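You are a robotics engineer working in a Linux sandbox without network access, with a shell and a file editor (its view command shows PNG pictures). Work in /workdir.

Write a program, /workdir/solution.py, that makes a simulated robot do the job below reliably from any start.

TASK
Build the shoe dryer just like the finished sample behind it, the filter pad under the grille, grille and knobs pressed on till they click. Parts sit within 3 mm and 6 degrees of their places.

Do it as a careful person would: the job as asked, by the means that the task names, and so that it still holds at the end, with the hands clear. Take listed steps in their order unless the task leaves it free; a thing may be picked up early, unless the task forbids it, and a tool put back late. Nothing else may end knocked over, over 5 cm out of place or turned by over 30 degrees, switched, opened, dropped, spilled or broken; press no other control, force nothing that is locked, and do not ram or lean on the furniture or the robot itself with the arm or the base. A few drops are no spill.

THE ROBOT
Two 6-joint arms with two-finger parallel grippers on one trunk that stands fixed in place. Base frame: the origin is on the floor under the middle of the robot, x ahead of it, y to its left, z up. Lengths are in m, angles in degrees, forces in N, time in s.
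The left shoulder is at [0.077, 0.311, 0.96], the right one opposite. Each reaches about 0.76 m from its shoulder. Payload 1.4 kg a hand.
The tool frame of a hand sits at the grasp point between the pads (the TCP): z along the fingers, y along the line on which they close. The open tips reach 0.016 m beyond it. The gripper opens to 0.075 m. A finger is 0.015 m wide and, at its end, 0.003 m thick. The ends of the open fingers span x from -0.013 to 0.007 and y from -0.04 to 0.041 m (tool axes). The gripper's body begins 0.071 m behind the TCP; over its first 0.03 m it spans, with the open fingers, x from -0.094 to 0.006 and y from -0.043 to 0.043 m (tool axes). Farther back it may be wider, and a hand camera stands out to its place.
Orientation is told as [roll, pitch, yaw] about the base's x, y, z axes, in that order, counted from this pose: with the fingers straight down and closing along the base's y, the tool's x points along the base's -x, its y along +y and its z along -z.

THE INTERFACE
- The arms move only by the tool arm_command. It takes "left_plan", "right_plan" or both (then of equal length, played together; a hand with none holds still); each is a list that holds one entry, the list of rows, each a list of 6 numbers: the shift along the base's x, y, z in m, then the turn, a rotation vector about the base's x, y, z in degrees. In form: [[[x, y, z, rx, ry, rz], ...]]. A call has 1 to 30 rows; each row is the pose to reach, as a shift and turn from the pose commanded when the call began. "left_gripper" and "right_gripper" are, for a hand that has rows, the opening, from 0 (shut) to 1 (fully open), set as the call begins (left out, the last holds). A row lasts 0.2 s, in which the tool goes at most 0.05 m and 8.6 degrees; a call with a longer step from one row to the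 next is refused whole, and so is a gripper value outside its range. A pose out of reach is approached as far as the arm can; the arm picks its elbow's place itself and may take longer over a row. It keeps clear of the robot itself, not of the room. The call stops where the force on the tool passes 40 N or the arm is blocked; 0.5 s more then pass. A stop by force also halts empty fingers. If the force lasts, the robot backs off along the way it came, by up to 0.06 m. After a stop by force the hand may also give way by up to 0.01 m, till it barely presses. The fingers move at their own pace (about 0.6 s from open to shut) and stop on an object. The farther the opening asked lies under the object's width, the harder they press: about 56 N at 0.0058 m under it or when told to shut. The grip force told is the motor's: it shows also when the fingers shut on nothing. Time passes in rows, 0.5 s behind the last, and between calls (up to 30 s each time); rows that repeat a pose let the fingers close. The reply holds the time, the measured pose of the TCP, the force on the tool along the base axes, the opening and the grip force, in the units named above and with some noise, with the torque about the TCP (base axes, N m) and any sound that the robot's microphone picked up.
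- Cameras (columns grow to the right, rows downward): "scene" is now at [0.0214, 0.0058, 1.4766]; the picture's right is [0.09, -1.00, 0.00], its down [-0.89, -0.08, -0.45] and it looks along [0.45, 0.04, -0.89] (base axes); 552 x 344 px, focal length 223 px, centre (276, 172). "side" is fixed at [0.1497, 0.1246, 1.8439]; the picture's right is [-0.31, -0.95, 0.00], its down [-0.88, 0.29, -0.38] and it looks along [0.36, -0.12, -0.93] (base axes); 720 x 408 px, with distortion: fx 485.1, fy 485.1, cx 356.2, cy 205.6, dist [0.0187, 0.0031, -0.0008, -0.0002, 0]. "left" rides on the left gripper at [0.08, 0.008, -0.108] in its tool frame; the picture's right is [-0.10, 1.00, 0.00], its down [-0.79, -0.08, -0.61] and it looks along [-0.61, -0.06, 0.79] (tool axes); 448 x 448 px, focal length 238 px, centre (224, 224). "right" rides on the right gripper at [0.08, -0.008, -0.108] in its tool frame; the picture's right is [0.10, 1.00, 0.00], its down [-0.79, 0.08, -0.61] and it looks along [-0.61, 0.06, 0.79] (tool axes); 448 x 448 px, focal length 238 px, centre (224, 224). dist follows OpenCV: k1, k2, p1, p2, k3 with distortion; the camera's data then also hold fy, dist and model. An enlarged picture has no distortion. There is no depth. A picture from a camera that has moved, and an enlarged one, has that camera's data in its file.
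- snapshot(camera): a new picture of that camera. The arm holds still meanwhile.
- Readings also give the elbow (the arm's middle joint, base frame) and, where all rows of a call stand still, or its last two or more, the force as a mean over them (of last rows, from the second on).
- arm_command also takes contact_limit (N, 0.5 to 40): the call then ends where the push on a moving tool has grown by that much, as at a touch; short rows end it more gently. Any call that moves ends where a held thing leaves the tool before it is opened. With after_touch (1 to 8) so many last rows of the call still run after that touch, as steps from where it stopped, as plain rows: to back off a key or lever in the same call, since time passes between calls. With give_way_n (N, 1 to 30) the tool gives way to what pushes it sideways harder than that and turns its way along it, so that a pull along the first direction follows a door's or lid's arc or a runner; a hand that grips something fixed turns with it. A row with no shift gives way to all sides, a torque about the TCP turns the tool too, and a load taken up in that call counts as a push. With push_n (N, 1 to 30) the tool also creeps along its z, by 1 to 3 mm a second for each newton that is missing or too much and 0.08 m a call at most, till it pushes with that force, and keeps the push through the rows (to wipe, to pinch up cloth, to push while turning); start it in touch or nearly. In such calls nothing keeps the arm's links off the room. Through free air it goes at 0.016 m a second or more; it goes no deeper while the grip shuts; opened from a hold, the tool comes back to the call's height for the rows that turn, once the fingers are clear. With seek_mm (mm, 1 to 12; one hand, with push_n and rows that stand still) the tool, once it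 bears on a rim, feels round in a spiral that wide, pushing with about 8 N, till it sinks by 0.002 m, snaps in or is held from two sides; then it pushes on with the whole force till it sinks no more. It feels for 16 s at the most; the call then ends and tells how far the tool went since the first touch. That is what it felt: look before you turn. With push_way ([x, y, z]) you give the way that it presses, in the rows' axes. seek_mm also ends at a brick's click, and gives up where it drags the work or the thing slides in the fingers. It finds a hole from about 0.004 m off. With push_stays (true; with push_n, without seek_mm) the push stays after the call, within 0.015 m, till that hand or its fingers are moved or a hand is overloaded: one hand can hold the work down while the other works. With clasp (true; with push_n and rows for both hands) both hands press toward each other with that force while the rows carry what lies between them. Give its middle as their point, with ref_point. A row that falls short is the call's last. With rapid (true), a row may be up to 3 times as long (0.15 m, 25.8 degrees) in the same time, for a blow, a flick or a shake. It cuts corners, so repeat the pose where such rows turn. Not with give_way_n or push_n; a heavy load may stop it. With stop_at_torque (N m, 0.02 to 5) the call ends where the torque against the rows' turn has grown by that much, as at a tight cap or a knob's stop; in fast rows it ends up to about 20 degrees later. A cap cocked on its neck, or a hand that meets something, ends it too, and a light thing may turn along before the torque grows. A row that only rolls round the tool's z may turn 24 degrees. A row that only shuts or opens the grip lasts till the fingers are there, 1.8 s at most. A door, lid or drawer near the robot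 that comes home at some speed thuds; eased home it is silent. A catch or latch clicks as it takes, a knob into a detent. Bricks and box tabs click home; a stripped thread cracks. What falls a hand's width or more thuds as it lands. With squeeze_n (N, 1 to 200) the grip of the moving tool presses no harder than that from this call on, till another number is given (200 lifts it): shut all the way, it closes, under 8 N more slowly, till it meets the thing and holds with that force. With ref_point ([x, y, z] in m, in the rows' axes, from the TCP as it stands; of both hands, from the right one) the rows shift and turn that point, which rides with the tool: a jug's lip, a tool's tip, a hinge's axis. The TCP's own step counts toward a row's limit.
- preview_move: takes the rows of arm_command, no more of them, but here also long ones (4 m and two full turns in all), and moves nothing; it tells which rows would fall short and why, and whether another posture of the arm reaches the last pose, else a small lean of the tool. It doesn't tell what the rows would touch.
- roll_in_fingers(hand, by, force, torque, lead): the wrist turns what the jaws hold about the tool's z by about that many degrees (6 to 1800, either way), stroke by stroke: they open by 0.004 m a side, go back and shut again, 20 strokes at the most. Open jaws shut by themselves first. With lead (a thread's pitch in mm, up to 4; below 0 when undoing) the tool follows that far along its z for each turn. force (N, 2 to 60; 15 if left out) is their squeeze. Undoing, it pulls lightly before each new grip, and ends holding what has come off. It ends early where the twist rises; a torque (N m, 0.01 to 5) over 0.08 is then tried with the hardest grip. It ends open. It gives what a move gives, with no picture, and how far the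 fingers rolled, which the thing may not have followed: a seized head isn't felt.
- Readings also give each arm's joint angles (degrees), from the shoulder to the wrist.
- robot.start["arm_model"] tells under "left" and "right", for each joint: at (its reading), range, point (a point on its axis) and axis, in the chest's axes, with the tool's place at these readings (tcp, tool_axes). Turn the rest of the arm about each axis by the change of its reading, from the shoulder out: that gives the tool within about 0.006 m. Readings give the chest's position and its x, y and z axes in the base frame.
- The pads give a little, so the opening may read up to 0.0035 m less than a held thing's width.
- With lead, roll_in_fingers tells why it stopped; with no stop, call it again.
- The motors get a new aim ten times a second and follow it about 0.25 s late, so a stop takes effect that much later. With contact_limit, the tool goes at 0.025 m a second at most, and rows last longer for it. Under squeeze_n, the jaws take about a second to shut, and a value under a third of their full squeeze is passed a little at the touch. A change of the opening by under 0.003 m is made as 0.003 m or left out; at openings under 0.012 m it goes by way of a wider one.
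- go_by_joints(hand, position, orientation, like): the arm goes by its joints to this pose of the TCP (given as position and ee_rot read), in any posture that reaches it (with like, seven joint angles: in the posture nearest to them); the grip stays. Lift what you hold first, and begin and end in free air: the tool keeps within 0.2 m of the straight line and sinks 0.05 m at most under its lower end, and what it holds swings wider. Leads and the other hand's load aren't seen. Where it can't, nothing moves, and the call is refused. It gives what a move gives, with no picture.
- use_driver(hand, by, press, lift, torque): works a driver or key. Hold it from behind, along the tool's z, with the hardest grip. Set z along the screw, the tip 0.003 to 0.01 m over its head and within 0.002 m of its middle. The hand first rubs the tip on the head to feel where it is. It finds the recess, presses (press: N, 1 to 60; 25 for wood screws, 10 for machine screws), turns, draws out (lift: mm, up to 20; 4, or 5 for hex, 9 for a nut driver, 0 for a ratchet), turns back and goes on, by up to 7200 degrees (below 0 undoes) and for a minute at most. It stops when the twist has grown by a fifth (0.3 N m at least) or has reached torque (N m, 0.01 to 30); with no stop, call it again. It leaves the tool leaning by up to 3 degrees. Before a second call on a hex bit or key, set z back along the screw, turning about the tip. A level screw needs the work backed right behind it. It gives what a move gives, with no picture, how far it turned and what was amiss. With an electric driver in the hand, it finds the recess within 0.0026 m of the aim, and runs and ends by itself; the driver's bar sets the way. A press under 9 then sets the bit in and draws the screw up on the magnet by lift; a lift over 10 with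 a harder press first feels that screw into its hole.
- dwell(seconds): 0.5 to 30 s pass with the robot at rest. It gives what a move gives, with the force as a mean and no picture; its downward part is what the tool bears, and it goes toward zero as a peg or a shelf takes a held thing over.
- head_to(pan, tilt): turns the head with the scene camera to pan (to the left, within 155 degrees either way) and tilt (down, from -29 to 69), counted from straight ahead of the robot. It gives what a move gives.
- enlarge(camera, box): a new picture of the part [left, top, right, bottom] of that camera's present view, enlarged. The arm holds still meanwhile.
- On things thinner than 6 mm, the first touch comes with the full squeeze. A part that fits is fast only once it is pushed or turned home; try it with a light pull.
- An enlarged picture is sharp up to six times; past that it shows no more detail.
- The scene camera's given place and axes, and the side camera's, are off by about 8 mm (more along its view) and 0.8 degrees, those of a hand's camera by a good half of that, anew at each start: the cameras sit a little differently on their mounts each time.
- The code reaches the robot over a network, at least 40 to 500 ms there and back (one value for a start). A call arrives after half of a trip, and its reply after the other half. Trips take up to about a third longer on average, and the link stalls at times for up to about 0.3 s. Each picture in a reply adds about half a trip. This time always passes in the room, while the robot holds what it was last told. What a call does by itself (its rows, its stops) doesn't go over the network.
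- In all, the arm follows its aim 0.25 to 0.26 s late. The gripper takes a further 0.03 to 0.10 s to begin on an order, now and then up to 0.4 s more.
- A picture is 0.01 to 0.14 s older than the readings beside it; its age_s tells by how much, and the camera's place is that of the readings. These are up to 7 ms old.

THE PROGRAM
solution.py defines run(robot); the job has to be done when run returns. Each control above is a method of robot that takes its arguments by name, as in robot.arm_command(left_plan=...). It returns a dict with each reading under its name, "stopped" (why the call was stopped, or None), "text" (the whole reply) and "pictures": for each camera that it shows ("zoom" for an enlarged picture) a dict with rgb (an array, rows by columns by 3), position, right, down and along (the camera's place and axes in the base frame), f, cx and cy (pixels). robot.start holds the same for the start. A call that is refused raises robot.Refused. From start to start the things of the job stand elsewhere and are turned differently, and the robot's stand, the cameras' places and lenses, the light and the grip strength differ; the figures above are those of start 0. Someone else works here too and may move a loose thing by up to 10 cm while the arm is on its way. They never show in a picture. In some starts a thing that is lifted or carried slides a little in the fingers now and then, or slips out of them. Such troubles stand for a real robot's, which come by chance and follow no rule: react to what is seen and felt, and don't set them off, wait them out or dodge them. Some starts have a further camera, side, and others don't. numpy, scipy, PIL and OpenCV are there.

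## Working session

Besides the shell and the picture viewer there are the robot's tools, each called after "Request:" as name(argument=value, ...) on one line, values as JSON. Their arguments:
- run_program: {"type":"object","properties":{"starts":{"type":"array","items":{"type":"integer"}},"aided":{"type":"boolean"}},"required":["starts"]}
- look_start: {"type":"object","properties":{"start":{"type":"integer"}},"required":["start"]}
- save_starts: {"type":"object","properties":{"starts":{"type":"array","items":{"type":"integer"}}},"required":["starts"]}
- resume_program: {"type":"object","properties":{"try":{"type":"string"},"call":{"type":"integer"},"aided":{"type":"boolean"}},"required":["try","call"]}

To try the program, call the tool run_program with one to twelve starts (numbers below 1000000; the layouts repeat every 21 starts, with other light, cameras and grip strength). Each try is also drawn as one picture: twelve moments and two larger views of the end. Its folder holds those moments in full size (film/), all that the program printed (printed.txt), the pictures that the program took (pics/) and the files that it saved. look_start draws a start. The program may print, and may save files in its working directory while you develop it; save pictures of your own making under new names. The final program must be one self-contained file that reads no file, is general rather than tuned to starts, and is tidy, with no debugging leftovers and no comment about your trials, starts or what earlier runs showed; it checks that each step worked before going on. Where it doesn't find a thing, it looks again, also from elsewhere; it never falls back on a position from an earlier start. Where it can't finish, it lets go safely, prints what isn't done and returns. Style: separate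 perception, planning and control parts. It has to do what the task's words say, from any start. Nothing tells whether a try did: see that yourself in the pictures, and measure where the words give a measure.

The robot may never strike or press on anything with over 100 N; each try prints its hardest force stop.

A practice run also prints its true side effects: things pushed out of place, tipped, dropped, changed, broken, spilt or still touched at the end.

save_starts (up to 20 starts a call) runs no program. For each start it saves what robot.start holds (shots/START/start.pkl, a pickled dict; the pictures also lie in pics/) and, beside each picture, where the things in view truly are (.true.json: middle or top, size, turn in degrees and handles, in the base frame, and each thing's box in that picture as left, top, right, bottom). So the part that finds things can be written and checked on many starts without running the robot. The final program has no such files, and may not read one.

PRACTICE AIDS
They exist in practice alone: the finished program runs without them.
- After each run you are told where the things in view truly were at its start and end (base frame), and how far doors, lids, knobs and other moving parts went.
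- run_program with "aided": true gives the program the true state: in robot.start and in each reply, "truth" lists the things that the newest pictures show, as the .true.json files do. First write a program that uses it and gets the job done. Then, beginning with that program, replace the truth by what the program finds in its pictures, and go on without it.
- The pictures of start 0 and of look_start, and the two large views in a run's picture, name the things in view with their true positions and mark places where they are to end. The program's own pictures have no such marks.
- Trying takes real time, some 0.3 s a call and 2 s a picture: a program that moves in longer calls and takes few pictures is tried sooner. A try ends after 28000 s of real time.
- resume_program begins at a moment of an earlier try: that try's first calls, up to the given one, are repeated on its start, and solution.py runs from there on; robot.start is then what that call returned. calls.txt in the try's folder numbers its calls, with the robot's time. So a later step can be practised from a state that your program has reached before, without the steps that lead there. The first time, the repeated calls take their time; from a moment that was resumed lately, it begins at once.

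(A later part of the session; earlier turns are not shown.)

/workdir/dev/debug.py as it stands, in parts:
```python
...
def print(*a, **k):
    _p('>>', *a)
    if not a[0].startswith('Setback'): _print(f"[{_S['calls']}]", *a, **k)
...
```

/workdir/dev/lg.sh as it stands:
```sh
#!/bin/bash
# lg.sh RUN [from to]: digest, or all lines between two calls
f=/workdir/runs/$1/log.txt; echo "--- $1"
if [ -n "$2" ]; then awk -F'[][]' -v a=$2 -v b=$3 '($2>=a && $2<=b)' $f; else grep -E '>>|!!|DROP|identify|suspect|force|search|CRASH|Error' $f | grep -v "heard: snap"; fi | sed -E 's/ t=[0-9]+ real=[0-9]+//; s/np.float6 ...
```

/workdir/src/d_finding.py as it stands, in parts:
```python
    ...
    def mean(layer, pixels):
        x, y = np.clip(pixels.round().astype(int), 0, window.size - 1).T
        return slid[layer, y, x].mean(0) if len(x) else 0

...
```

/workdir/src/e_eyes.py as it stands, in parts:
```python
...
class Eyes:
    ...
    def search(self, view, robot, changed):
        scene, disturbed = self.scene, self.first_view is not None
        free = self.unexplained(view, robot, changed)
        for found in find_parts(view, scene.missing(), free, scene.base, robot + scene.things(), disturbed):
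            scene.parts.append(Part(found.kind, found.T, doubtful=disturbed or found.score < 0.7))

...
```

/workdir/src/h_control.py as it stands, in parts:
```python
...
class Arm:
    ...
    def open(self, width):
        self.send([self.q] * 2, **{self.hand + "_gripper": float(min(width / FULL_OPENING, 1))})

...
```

```bash
cd /workdir && for s in 2004 3000 3001 3003 3005 3007; do echo "--- $s"; grep -E 'DROP|Setback|identify|CRASH|heard.*(thud|fall)|== (shoe|mitten)' runs/043_start$s/log.txt | sed 's/ t=.*//' | cut -c1-150; done
```

```text
--- 2004
[55] >> Setback: the filter pad has shifted too far in the fingers.
[102] >> Setback: the filter pad doesn't sit right.
[175] DROP heat knob [357.2 469.5 879.6]
[176] !! ['heard: thud'] None
[177] >> Setback: the heat knob has left the fingers.
[187] identify heat knob 0.92 at [348.4 471. 751.5] tilt 1 e[0.4 -0.6 2.1] t0 1s
[239] DROP timer knob [436.3 -164.7 870.7]
[240] !! ['heard: thud'] None
[241] >> Setback: the timer knob has left the fingers.
[252] identify timer knob 0.91 at [440.1 -219.3 747.3] tilt 180 e[0.6 -57.5 -136.1] t1 1s
[279] identify timer knob 0.89 at [319.5 -45.1 749.] tilt 179 e[-8.9 2.8 -7.3] t179 1s
[308] identify timer knob 0.93 at [326. 31.2 754.4] tilt 90 e[-2. 3. 0.] t90 1s
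[469] == mitten nozzle left seat cost 1.3 w 42 tilt 40>40 from [365.2 -239.9 740.3] to [535.6 67. 850.4]
[502] == mitten nozzle left table cost 3.5 w 22 tilt 45>45 from [614.4 94.2 740.3] to [358. 474.8 740.4]
[524] == mitten nozzle left seat cost 1.5 w 42 tilt 40>40 from [358.2 472.7 740.3] to [536.7 5. 850.4]
[637] == shoe nozzle left seat cost 1.1 w 34 tilt 25>25 from [348.2 258.9 740.4] to [533.3 191. 890.4]
[686] == shoe nozzle right table skewed cost 3.2 w 58 tilt 52>52 from [716.4 -93.7 740.4] to [343.6 304.4 740.4]
[710] == shoe nozzle left seat cost 1.1 w 34 tilt 30>30 from [346.3 310.5 740.3] to [534.5 129. 890.4]
--- 3000
[308] == mitten nozzle right seat cost 1.1 w 42 tilt 25>25 from [399.4 -149.1 740.2] to [551.6 -158.4 850.2]
[320] DROP mitten nozzle [420.5 -152.3 823.2]
[322] >> Setback: the mitten nozzle has left the fingers.
[333] identify mitten nozzle 0.72 at [375.9 -138.5 755.1] tilt 93 e[-0.7 -2.3 2.9] t93 9s
[335] == mitten nozzle right table cost 3.4 w 42 tilt 3>3 from [385. -111. 756.7] to [509.6 -420.3 754.1]
[359] identify mitten nozzle 0.90 at [498.9 -443.4 753.7] tilt 92 e[0. 1.3 1.4] t93 2s
[360] == mitten nozzle right seat cost 2.0 w 42 tilt -32>60 from [510.6 -416.9 754.8] to [551.6 -158.4 850.2]
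[418] == mitten nozzle left table cost 2.8 w 22 tilt 40>40 from [683. 207.6 740.2] to [363.5 15. 740.2]
[439] == mitten nozzle right seat cost 1.2 w 42 tilt 20>20 from [365.7 14.8 740.3] to [550.8 -220.4 850.2]
[603] == shoe nozzle right seat cost 1.7 w 34 tilt 35>35 from [340.1 -215.3 740.2] to [553.1 -34.4 890.2]
[615] DROP shoe nozzle [456.6 -71.3 919.2]
[616] !! ['heard: thud, thud, thud, thud'] None
[617] !! ['heard: thud'] None
[617] >> Setback: the shoe nozzle has left the fingers.
[667] identify shoe nozzle 0.22 at [561.5 165.7 760.9] tilt 1 e[-1.9 0.2 -2.3] t0 12s
[668] == shoe nozzle left table cost 2.6 w 34 tilt 15>15 from [553.5 164.8 740.2] to [333.2 -90. 740.2]
[689] == shoe nozzle right seat cost 1.6 w 47 tilt -35>-35 from [333.6 -90.2 740.2] to [553.1 -34.4 890.2]
--- 3001
[53] >> Setback: the filter pad has shifted too far in the fingers.
[374] == mitten nozzle left seat cost 1.3 w 42 tilt 40>40 from [514.8 383. 733.7] to [549.3 -13.3 843.7]
[388] DROP mitten nozzle [502.3 339.3 844.4]
[389] !! ['heard: thud'] None
[390] >> Setback: the mitten nozzle has left the fingers.
[399] identify mitten nozzle 0.94 at [560. 507.4 748.1] tilt 94 e[1. -0.3 2.4] t93 2s
[400] == mitten nozzle right seat cost 2.8 w 42 tilt 40>40 from [505.8 -212.3 733.7] to [549.3 -13.3 843.7]
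[432] == mitten nozzle left seat cost 3.6 w 42 tilt -34>60 from [564.3 535. 749.8] to [549.1 -75.3 843.7]
[545] == shoe nozzle left seat cost 1.1 w 34 tilt 30>30 from [347.1 195. 733.7] to [549.7 110.7 883.7]
[558] DROP shoe nozzle [400.2 179.7 839.]
[559] !! ['heard: thud, thud'] None
[560] !! ['heard: thud'] None
[560] >> Setback: the shoe nozzle has left the fingers.
[618] == shoe nozzle left seat cost 1.5 w 34 tilt 50>50 from [343.6 -215.1 733.7] to [549.7 110.7 883.7]
--- 3003
[338] == mitten nozzle right seat cost 1.3 w 42 tilt 40>40 from [470.4 -182.3 735.3] to [543.2 14.7 845.3]
[350] DROP mitten nozzle [387.5 -158.4 894.5]
[351] !! ['heard: thud'] None
[352] >> Setback: the mitten nozzle has left the fingers.
[364] identify shoe nozzle 0.86 at [582.5 -177.5 750.] tilt 56 e[-0.6 0.8 -0.3] t56 2s
[368] identify mitten nozzle 0.95 at [524. -304.8 748.9] tilt 93 e[-1.6 -1.9 1.5] t93 2s
[369] == mitten nozzle left seat cost 1.9 w 42 tilt 45>45 from [613.4 258.2 735.3] to [543.2 14.7 845.3]
[409] == mitten nozzle right table cost 3.7 w 42 tilt 3>3 from [548.8 -317.8 750.2] to [481.3 -267.1 749.1]
[435] identify mitten nozzle 0.94 at [480.2 -296.1 749.] tilt 92 e[-2.1 2. 1.6] t93 2s
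[436] == mitten nozzle right seat cost 2.1 w 42 tilt -32>60 from [480.4 -267.1 750.1] to [544.8 -47.3 845.3]
[576] == shoe nozzle left table cost 2.2 w 34 tilt 20>20 from [549.7 364.6 735.3] to [445.2 292.7 735.3]
[589] DROP shoe nozzle [532. 338.6 809.5]
[591] >> Setback: the shoe nozzle has left the fingers.
[603] identify shoe nozzle 0.85 at [512.1 214.3 757.9] tilt 180 e[1.5 -0.6 -0.4] t180 5s
[604] == shoe nozzle left table cost 5.5 w 34 tilt 10>10 from [516.4 223.8 780.8] to [464.1 433.9 781.]
[630] identify shoe nozzle 0.87 at [462.2 421.7 758.6] tilt 179 e[1.2 0.1 0.3] t180 3s
[631] == shoe nozzle right table cost 3.4 w 34 tilt 24>24 from [559.1 -169.3 745.9] to [317. -63.4 746.]
[658] identify shoe nozzle 0.91 at [334.5 -76.5 750.2] tilt 55 e[-0.9 1.5 -0.1] t56 3s
[660] == shoe nozzle right table cost 2.3 w 34 tilt -25>30 from [316.2 -59.9 745.7] to [333.2 -90.2 735.3]
[686] identify shoe nozzle 0.94 at [339.5 -82.6 757.9] tilt 0 e[-1. 1.3 -0.4] t0 3s
[688] == shoe nozzle left seat cost 1.2 w 34 tilt 35>35 from [336.9 -92.6 735.] to [539.8 138.6 885.3]
[735] == shoe nozzle left table cost 4.3 w 34 tilt 50>-39 from [464.6 431.7 781.5] to [398.8 384.5 748.5]
[760] identify shoe nozzle 0.91 at [403.7 358.6 760.4] tilt 90 e[1. -2.5 2.1] t90 3s
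[761] == shoe nozzle left seat cost 1.6 w 34 tilt -35>55 from [399.2 381. 750.] to [541.5 76.7 885.3]
[762] >> Setback: there is no clear way for the arm.
[768] == shoe nozzle left seat cost 2.3 w 34 tilt -40>50 from [398. 383.7 750.] to [541.5 76.7 885.3]
[769] >> Setback: there is no clear way for the arm.
[775] == shoe nozzle left seat cost 2.7 w 34 tilt -30>60 from [398. 383.7 750.] to [541.5 76.7 885.3]
[778] >> Setback: the shoe nozzle isn't where it was.
[790] identify shoe nozzle 0.94 at [441.9 449.8 759.2] tilt 90 e[1.7 0.6 0.9] t90 3s
[791] == shoe nozzle left seat cost 3.2 w 34 tilt -25>65 from [432.5 470.6 748.6] to [541.5 76.7 885.3]
--- 3005
[84] == shoe nozzle right table cost 2.2 w 47 tilt 40>40 from [658.8 -59.6 733.3] to [384.2 -215.4 733.4]
[97] DROP shoe nozzle [460.4 -114.6 803.2]
[101] >> Setback: the right arm doesn't follow its command.
[121] identify shoe nozzle 0.87 at [522. -139.5 800.1] tilt 92 e[3. -0.7 -1.3] t92 4s
[260] == shoe nozzle right table cost 1.2 w 47 tilt 18>20 from [496.7 -132.3 800.8] to [352.7 95.9 750.4]
[287] identify shoe nozzle 0.89 at [365.5 79.6 749.] tilt 90 e[-3.8 -0.3 -1.4] t90 3s
[410] == mitten nozzle right seat cost 1.5 w 22 tilt -35>-35 from [342.6 -325.9 733.4] to [561.3 -152.5 843.4]
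[422] DROP mitten nozzle [348.2 -349.4 832.2]
[423] !! ['heard: thud'] None
[424] !! ['heard: thud'] None
[424] >> Setback: the mitten nozzle has left the fingers.
[509] == mitten nozzle left table cost 2.1 w 42 tilt 25>25 from [561.8 102.4 733.4] to [351.5 -203.1 733.4]
[533] == mitten nozzle right seat cost 1.1 w 42 tilt 25>25 from [354.9 -200.6 733.4] to [561.3 -152.5 843.4]
[632] == shoe nozzle left table cost 2.4 w 34 tilt 0>0 from [450.3 291.3 733.4] to [514. 167.2 733.4]
[656] == shoe nozzle right seat cost 1.4 w 34 tilt 45>45 from [516.9 169.3 733.5] to [560.4 -28.5 883.4]
[690] == shoe nozzle left table cost 3.7 w 47 tilt 0>0 from [353.2 99. 749.1] to [500. 214.3 750.4]
[716] identify shoe nozzle 0.94 at [509.6 236.7 749.1] tilt 89 e[-5.6 -0.4 -1.3] t90 2s
[717] == shoe nozzle left table cost 2.6 w 47 tilt 49>-40 from [501.5 212.8 749.] to [399.5 116.1 733.4]
[744] identify shoe nozzle 0.95 at [395.5 117.2 757.4] tilt 1 e[-2.5 0.9 1.] t0 3s
[746] == shoe nozzle right seat cost 1.2 w 34 tilt 29>30 from [405.7 116.3 734.4] to [560.8 -90.5 883.4]
--- 3007
[65] >> Setback: the filter pad has shifted too far in the fingers.
[380] == mitten nozzle right seat cost 1.7 w 42 tilt 35>35 from [499.2 -418.9 722.5] to [565.2 -74.2 832.5]
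[393] DROP mitten nozzle [535.7 -437.9 821.7]
[394] !! ['heard: thud'] None
[395] >> Setback: the mitten nozzle has left the fingers.
[409] identify mitten nozzle 0.93 at [678.1 -543.9 745.8] tilt 84 e[2. 1. 3.3] t84 2s
[410] == mitten nozzle left table cost 3.6 w 22 tilt 45>45 from [693.8 68.6 722.5] to [377.5 99.5 722.5]
[433] == mitten nozzle right seat cost 1.5 w 22 tilt -30>-30 from [383.6 94.3 722.5] to [565.2 -74.2 832.5]
[477] == mitten nozzle right seat cost 2.7 w 22 tilt 54>-30 from [682.2 -570.5 742.7] to [564.3 -136.2 832.5]
[618] == shoe nozzle left seat cost 1.4 w 34 tilt 30>30 from [367.4 342. 722.5] to [567. 49.8 872.5]
[631] DROP shoe nozzle [461.5 292.3 854.8]
[632] !! ['heard: thud, thud'] None
[633] !! ['heard: thud'] None
[633] >> Setback: the shoe nozzle has left the fingers.
[695] == shoe nozzle right table cost 2.5 w 34 tilt 0>0 from [486.7 -342.3 722.5] to [369.8 -250.6 722.5]
[717] == shoe nozzle left seat cost 1.5 w 34 tilt 50>50 from [369.5 -250.4 722.5] to [567. 49.8 872.5]
```

```bash
cd /workdir && grep -c "pad has shifted" runs/039*/log.txt runs/04*/log.txt | grep -v ':0'; W=170 dev/lg.sh 043_start2004 44 104; W=170 dev/lg.sh 043_start3001 40 56;  W=170 dev/lg.sh 043_start3007 44 66
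```

```text
runs/040_start82/log.txt:1
runs/042_start2002/log.txt:1
runs/043_start2004/log.txt:1
runs/043_start3001/log.txt:1
runs/043_start3007/log.txt:1
--- 043_start2004
[45] tips right (array([0. , -0.8, 2.4]), array([0. , -0. , 1.4]))
[45] calib right 7 res [0.6 0.7 0.4 0.1 0.1 0.2] [0.4 0.7 -0.3 5.8 0.5 3.2 0.1 -0.2 -0. 11.3 4.2 -2. -0.2 -0.1 0.2 0.5 1.3 -4.7 0.3 -0.3 -0.1] [101.1 98.2 100.7]
[46] == filter pad left seat cost 1.4 w 32 tilt 0>0 from [363.2 -52.8 740.4] to [471.9 166.9 770.4]
[49] look 0.90 moved [-2.4 -1. 3.1 -0. -0.4 1.1] e[-1.8 -1.5 3.1] t0 tool err 
[52] look 0.88 moved [-0.2 -0.3 -0. -0.2 0.6 -0.] e[-1.9 -1.8 3.1] t0 tool err [0.5 -0.5 -1.3 -0.2 0.5 -0.3]
[55] hold 0.71/0.78 [-0.2 -0.2 -6.4 0.2 1.5 -0.2] w 0.0317
[55] >> Setback: the filter pad has shifted too far in the fingers.
[57] hold 0.80 [-0.2 0. -1. -0.2 -1.7 -0.3] w 0.0317
[59] hold 0.78 [-0.4 0. 0.5 -0.1 -0.8 0.2] w 0.0317
[70] == filter pad left seat cost 1.5 w 60 tilt 10>10 from [367.8 -66.5 740.4] to [471.9 166.9 770.4]
[74] look 0.80 moved [-1.2 -1.6 1.8 -0.2 0. 0.2] e[-2.2 -3.9 1.8] t0 tool err 
[79] look 0.75 moved [0.3 2.2 1. -0.7 -0.2 0.4] e[-1.9 -1.6 2.9] t0 tool err [-0.2 2.8 0.8 -0.7 -0.1 0.4]
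[82] hold 0.88 [-4.6 -0.8 -2.1 0.4 -2.6 -0.4] w 0.0598
[86] seat 0.93 [-1.1 -1.3 38.9 -0.2 -2.2 -0.5] dhold [1.5 0.7 -0.1 -1.8] e[-0.2 -0.2 1.] t0
[93] seat 0.92 [0.1 0.1 23.8 -0.2 -0.3 0.] dhold [-0. 0. 0.2 -0.2] e[0.4 0.1 0.8] t2
[94] lower 23.8 12:8.1/3,1N True [0.1 -0.2]
[97] seat 0.85 [0.4 0.1 15.7 -0.2 -0.4 -0.] dhold [-0. -0. 0. -0.1] e[-0.4 0.1 0.7] t2
[102] left 0.69/0.89 [3.1 1.1 -1.1 5.5 -14.7 3.5] dhold False e[1.1 0.1 -1.4] t0
[102] >> Setback: the filter pad doesn't sit right.
--- 043_start3001
[42] tips right (array([-0.1, -1.8, 4.]), array([-0. , -0.1, 2.2]))
[42] calib right 7 res [0.8 0.7 0.2 0.2 0.2 0.1] [-0.4 0.4 -0.3 5.1 -0.9 -2. 0.2 -0.2 0. 11.1 -6.5 -9.8 -0.1 -0.1 -0.2 -3.9 -2.7 -10.1 0.1 0.2 0.3] [104.3 99. 97.]
[43] == filter pad left seat cost 1.9 w 32 tilt 35>35 from [440. -191.7 733.7] to [487.8 88. 763.7]
[47] look 0.94 moved [-2.2 -4.5 2.8 0. 0. -0.1] e[-1.6 -4.4 2.9] t0 tool err 
[50] look 0.90 moved [-0.1 1.6 1. 0.2 0.4 0.2] e[-1.6 -2.8 3.9] t0 tool err [0.4 0.9 1.9 0.3 0.4 0.1]
[53] hold 0.79 [-1.2 -0.1 -3.2 0.2 -0.9 -0.3] w 0.0317
[53] >> Setback: the filter pad has shifted too far in the fingers.
[55] hold 0.76 [-0.2 -0.1 -0.2 -0. 0.6 0.2] w 0.0317
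--- 043_start3007
[49] tips right (array([-0.1, -0.8, 2.7]), array([-0. , -0. , 1.6]))
[49] calib right 7 res [0.5 0.3 0.4 0.1 0.1 0.1] [-0.8 -0.1 0.8 1.5 -1.7 -4.9 0.1 0. -0.1 18.6 -8. -15.6 -0.2 -0.1 -0.3 5.8 0.6 9. 0.4 0.2 -0.1] [100.1 98.4 101.5]
[50] == filter pad left seat cost 1.5 w 60 tilt 10>10 from [409.7 -82.8 722.5] to [504.8 27.7 752.5]
[54] look 0.89 moved [-2.6 -2. 1.2 -0.4 -0.2 -0.8] e[-2.8 -1.8 1.2] t0 tool err 
[58] look 0.88 moved [0.1 0.1 0.1 -0.1 0.5 0.7] e[-2.7 -1.6 1.3] t0 tool err [0.1 1.3 0.7 -0.1 0.6 0.8]
[61] hold 0.88 [-3.2 -0.2 -3.7 0.3 -2.8 -0.5] w 0.0598
[65] seat 0.89 [1.5 -5.3 38.9 -0.2 -1.3 -0.8] dhold [-0. -0.5 -0.3 -1.] e[0.7 -0.3 -0.] t2
[65] >> Setback: the filter pad has shifted too far in the fingers.
```

```bash
cd /workdir && grep -n "def find_held" -A42 src/d_finding.py; grep -n "def best_fit" -A22 src/d_finding.py
```

```text
354:def find_held(kind, tool, hold, views, others, turns=(0,)):
355-    """A part in the fingers. It may have slid between them, or turned upright by one of `turns` (degrees)."""
356-    def doubt(slide, swing):
357-        lever = adjoint(inv(hold) @ shift(z=PINCH))
358-        return lever @ np.diag(spread([slide, 1, slide], [0.8, swing, 0.8 + 5 * askew]) ** 2) @ lever.T
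359-
360-    def merit(finding):
361-        """The farther a finding lies from the believed hold, the better it has to fit."""
362-        way = norm(apply(finding.T, kind.shape.corners) - apply(near.T, kind.shape.corners)).mean()
363-        swing = difference(near.T, finding.T)[3:] @ tool[:3, 1]
364-        return finding.score - 0.06 * (finding is not near) - min(way / 0.13, 0.12) - min(swing ** 2 / 0.27, 0.1)
365-
366-    T, pinch, askew = tool @ hold, tool @ shift(z=PINCH), len(turns) > 1
367-    best = near = best_fit(kind, [T], doubt(2, 2), views, others, 0.003)
368-    if near.score < 0.75 or askew:
369-        swung = [moved(pinch, np.r_[0, 0, 0, 0, 0, turn * DEG]) @ rot(1, swing * DEG) @ inv(pinch) @ T
370-                 for turn in turns for swing in range(-28, 29, 7)]
371-        starts = scan(kind, swung, views[0], 0.014, others, level=False, best=9)
372-        if not askew:
373-            starts = [shift(*-(inv(tool) @ X @ inv(T) @ pinch)[1, 3] * tool[:3, 1]) @ X for X in starts]
374-        wide = doubt(5, 6) + np.diag(spread(0, 3 * askew) ** 2)
375-        best = max([near] + [best_fit(kind, [X], wide, views, others, 0.004) for X in starts], key=merit)
376-    return best if best.score > 0.45 else None
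377-
378-
379-def find_standing(kind, T, views, others):
380-    """A part that should be seated at T, but may have stuck on the way or tilted."""
381-    best = best_fit(kind, [T], spread(1.2, 1.5), views, others, 0.003)
382-    if best.score < 0.75:
383-        starts = scan(kind, stuck_poses(kind, T), views[0], 0.008, others)
384-        wide = best_fit(kind, starts or [T], spread(3, 5), views, others, 0.004)
385-        best = wide if wide.score > best.score + 0.1 else best
386-    return best if best.score > 0.45 else None
387-
388-
344:def best_fit(kind, guesses, covariance, views, others, slack):
345-    """The best of the fits from each guess, as seen in the first view."""
346-    best = Finding(kind, guesses[0])
347-    for T in guesses:
348-        fit = fit_shape(kind.shape, T, covariance, views, others, kind.colour, reaches=reaches_for(views[0], T, slack))
349-        score = 0.7 * fit.quality + 0.3 * colour_agreement(kind, fit.T, views[0], others)
350-        best = max(best, Finding(kind, fit.T, score, fit), key=lambda f: f.score)
351-    return best
352-
353-
354-def find_held(kind, tool, hold, views, others, turns=(0,)):
355-    """A part in the fingers. It may have slid between them, or turned upright by one of `turns` (degrees)."""
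356-    def doubt(slide, swing):
357-        lever = adjoint(inv(hold) @ shift(z=PINCH))
358-        return lever @ np.diag(spread([slide, 1, slide], [0.8, swing, 0.8 + 5 * askew]) ** 2) @ lever.T
359-
360-    def merit(finding):
361-        """The farther a finding lies from the believed hold, the better it has to fit."""
362-        way = norm(apply(finding.T, kind.shape.corners) - apply(near.T, kind.shape.corners)).mean()
363-        swing = difference(near.T, finding.T)[3:] @ tool[:3, 1]
364-        return finding.score - 0.06 * (finding is not near) - min(way / 0.13, 0.12) - min(swing ** 2 / 0.27, 0.1)
365-
366-    T, pinch, askew = tool @ hold, tool @ shift(z=PINCH), len(turns) > 1
```

```bash
cd /workdir && python3 - <<'EOF'
import re,glob,numpy as np,collections
D=collections.defaultdict(list)
for f in sorted(glob.glob('runs/039*/log.txt')+glob.glob('runs/04*/log.txt')):
    k=None
    for l in open(f):
        m=re.search(r'== (\w+ \w+) (\w+) (\w+) .*w (\d+) tilt (-?\d+)>(-?\d+)',l)
        if m: k=m; te=None; first=True; continue
        m=re.search(r'e\[(.*?)\] t(\d+) tool err \[(.*)\]',l)
        if m: te=list(map(float,m[3].split())); e=list(map(float,m[1].split())); t=int(m[2])
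        m=re.search(r'hold [\d./]+ \[(.*)\] w',l)
        if m and k and first and te and t<3:
            first=False; h=list(map(float,m[1].split()))
            D[k[1]].append((int(k[4]),int(k[5]),e[2],te[2],h[0],h[2],h[4],f[5:18]))
for k,v in D.items():
    a=np.array([x[:7] for x in v]); print(k,len(v),'mean',a.mean(0).round(1)[2:],'sd',a.std(0).round(1)[2:])
for x in sorted(D['filter pad']): print(x)
EOF
```

```text
filter pad 55 mean [ 0.9 -0.1 -0.2 -2.1 -0.3] sd [1.4 1.  1.9 1.5 1.5]
filter grille 53 mean [ 0.8 -1.9  0.1 -0.5 -0. ] sd [1.1 4.8 0.9 0.5 0.5]
heat knob 53 mean [ 1.5  0.6  0.4 -0.5  0.1] sd [1.4 0.9 1.1 0.7 0.2]
timer knob 52 mean [-2.3  0.1 -0.2 -0.5 -0.1] sd [19.1  1.1  0.8  0.6  0.2]
cedar block 48 mean [ 0.7  0.5  0.2 -0.6  0.6] sd [1.4 0.8 1.2 1.1 1.7]
short duct 116 mean [ 0.1  0.2 -0.  -0.6  0.1] sd [4.  0.9 1.  0.7 0.4]
mitten nozzle 128 mean [ 0.3  0.4  0.1 -0.5  0.2] sd [2.4 0.9 1.  0.9 0.7]
long duct 127 mean [-0.5  0.2 -0.1 -0.5  0.1] sd [6.8 1.  1.  0.9 0.3]
shoe nozzle 132 mean [ 0.5  0.2  0.1 -0.3  0.3] sd [1.6 0.9 1.6 1.1 2.1]
(32, -5, 2.2, 0.5, -0.8, -1.8, -1.3, '040_start76/l')
(32, 0, 1.0, -0.7, -1.4, -4.0, -0.6, '041_start1017')
(32, 0, 2.2, -1.5, -0.2, -2.7, 0.3, '039_start72/l')
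(32, 0, 3.1, -1.3, -0.2, -6.4, 1.5, '043_start2004')
(32, 0, 3.4, -1.1, 0.6, -2.7, -0.6, '042_start2004')
(32, 5, 2.4, 0.1, -2.7, -3.1, -0.1, '043_start3007')
(32, 10, -0.0, 0.2, -2.3, 1.9, -1.5, '040_start81/l')
(32, 10, 0.2, -0.7, -0.1, -1.3, 0.4, '039_start65/l')
(32, 10, 0.9, -0.6, -0.9, -2.7, 1.6, '043_start3005')
(32, 14, 0.3, -0.2, -3.3, 0.1, -2.6, '039_start49/l')
(32, 20, -1.1, -1.6, -3.4, -1.8, -1.8, '041_start1015')
(32, 20, -0.7, -1.7, -2.2, -3.5, -1.7, '042_start2002')
(32, 20, 0.2, 0.2, -0.1, -2.4, 0.3, '040_start85/l')
(32, 20, 0.3, -1.7, -0.3, -3.0, 0.1, '042_start2005')
(32, 20, 0.4, -0.7, 0.2, -3.8, -0.6, '039_start64/l')
(32, 20, 0.6, 0.7, -2.1, -1.8, 0.6, '040_start73/l')
(32, 25, 0.8, -0.9, 2.4, -1.0, -0.1, '041_start1009')
(32, 30, 2.7, 0.7, 0.8, -1.8, 0.0, '040_start74/l')
(32, 35, 2.7, 1.5, -1.5, -2.1, -0.7, '040_start82/l')
(32, 35, 3.9, 1.9, -1.2, -3.2, -0.9, '043_start3001')
(32, 40, -0.3, 0.1, 2.7, -1.6, 0.2, '043_start3001')
(60, 0, -0.1, -0.8, -1.8, -2.6, -0.5, '039_start66/l')
(60, 0, 1.2, -0.7, -1.6, -2.9, -0.4, '041_start1011')
(60, 0, 2.3, -0.7, 3.3, -4.7, -0.2, '041_start80/l')
(60, 0, 2.7, -0.2, 2.1, -3.1, -0.2, '040_start80/l')
(60, 5, 0.3, 0.0, -0.2, -2.0, -2.5, '040_start82/l')
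(60, 10, -1.1, -0.7, -0.1, -1.4, -1.2, '043_start3000')
(60, 10, 0.3, -1.3, -1.5, -1.5, -1.2, '039_start63/l')
(60, 10, 0.4, -0.4, -1.3, -0.8, -0.8, '042_start2011')
(60, 10, 0.6, -0.0, -1.9, -2.2, -1.6, '043_start3003')
(60, 10, 0.7, 0.3, -0.2, 0.7, -0.8, '040_start79/l')
(60, 10, 1.3, -1.0, 0.9, -3.5, -2.6, '041_start1012')
(60, 10, 1.3, 0.7, -3.2, -3.7, -2.8, '043_start3007')
(60, 10, 1.8, 0.4, 0.2, -1.2, -2.8, '039_start71/l')
(60, 10, 1.9, 0.2, -2.7, -2.7, -2.7, '039_start67/l')
(60, 10, 2.3, -0.0, -0.8, -1.8, -1.1, '042_start1016')
(60, 10, 2.4, -0.2, -0.4, -1.5, -0.8, '041_start1016')
(60, 10, 2.9, 0.8, -4.6, -2.1, -2.6, '043_start2004')
(60, 15, 0.4, -0.5, -0.9, -2.4, -0.4, '041_start1018')
(60, 15, 0.6, -0.5, 0.0, -2.9, -0.5, '042_start1018')
(60, 15, 0.9, -2.1, -2.0, -3.2, -2.3, '040_start78/l')
(60, 30, -3.5, -0.1, 5.0, -5.6, 3.6, '039_start69/l')
(60, 30, -0.8, 0.9, 0.4, -1.4, -0.1, '039_start68/l')
(60, 30, 0.0, 1.7, 1.7, -3.5, 0.6, '039_start49/l')
(60, 30, 0.1, 1.4, 0.4, -1.1, 0.1, '041_start1015')
(60, 30, 0.2, -0.3, -0.7, -1.2, 0.4, '042_start2000')
(60, 30, 0.3, 2.0, 0.7, -0.5, 0.2, '042_start2002')
(60, 35, -0.8, -0.8, 0.9, -0.0, 2.9, '040_start75/l')
(60, 35, -0.2, 0.7, 2.1, -1.6, 1.4, '039_start70/l')
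(60, 35, 2.1, 1.9, 0.8, -1.2, 0.6, '042_start2002')
(60, 40, 2.0, 0.2, 1.9, -0.3, 0.4, '042_start2002')
(60, 45, -0.4, -0.7, 0.7, -2.0, 0.2, '040_start98/l')
(60, 45, 0.1, -0.1, 2.0, -2.2, 0.6, '039_start56/l')
(60, 45, 1.0, 1.9, 0.6, -0.4, 3.5, '042_start2009')
(60, 45, 3.1, 1.5, 3.5, -0.2, 3.8, '040_start77/l')
```

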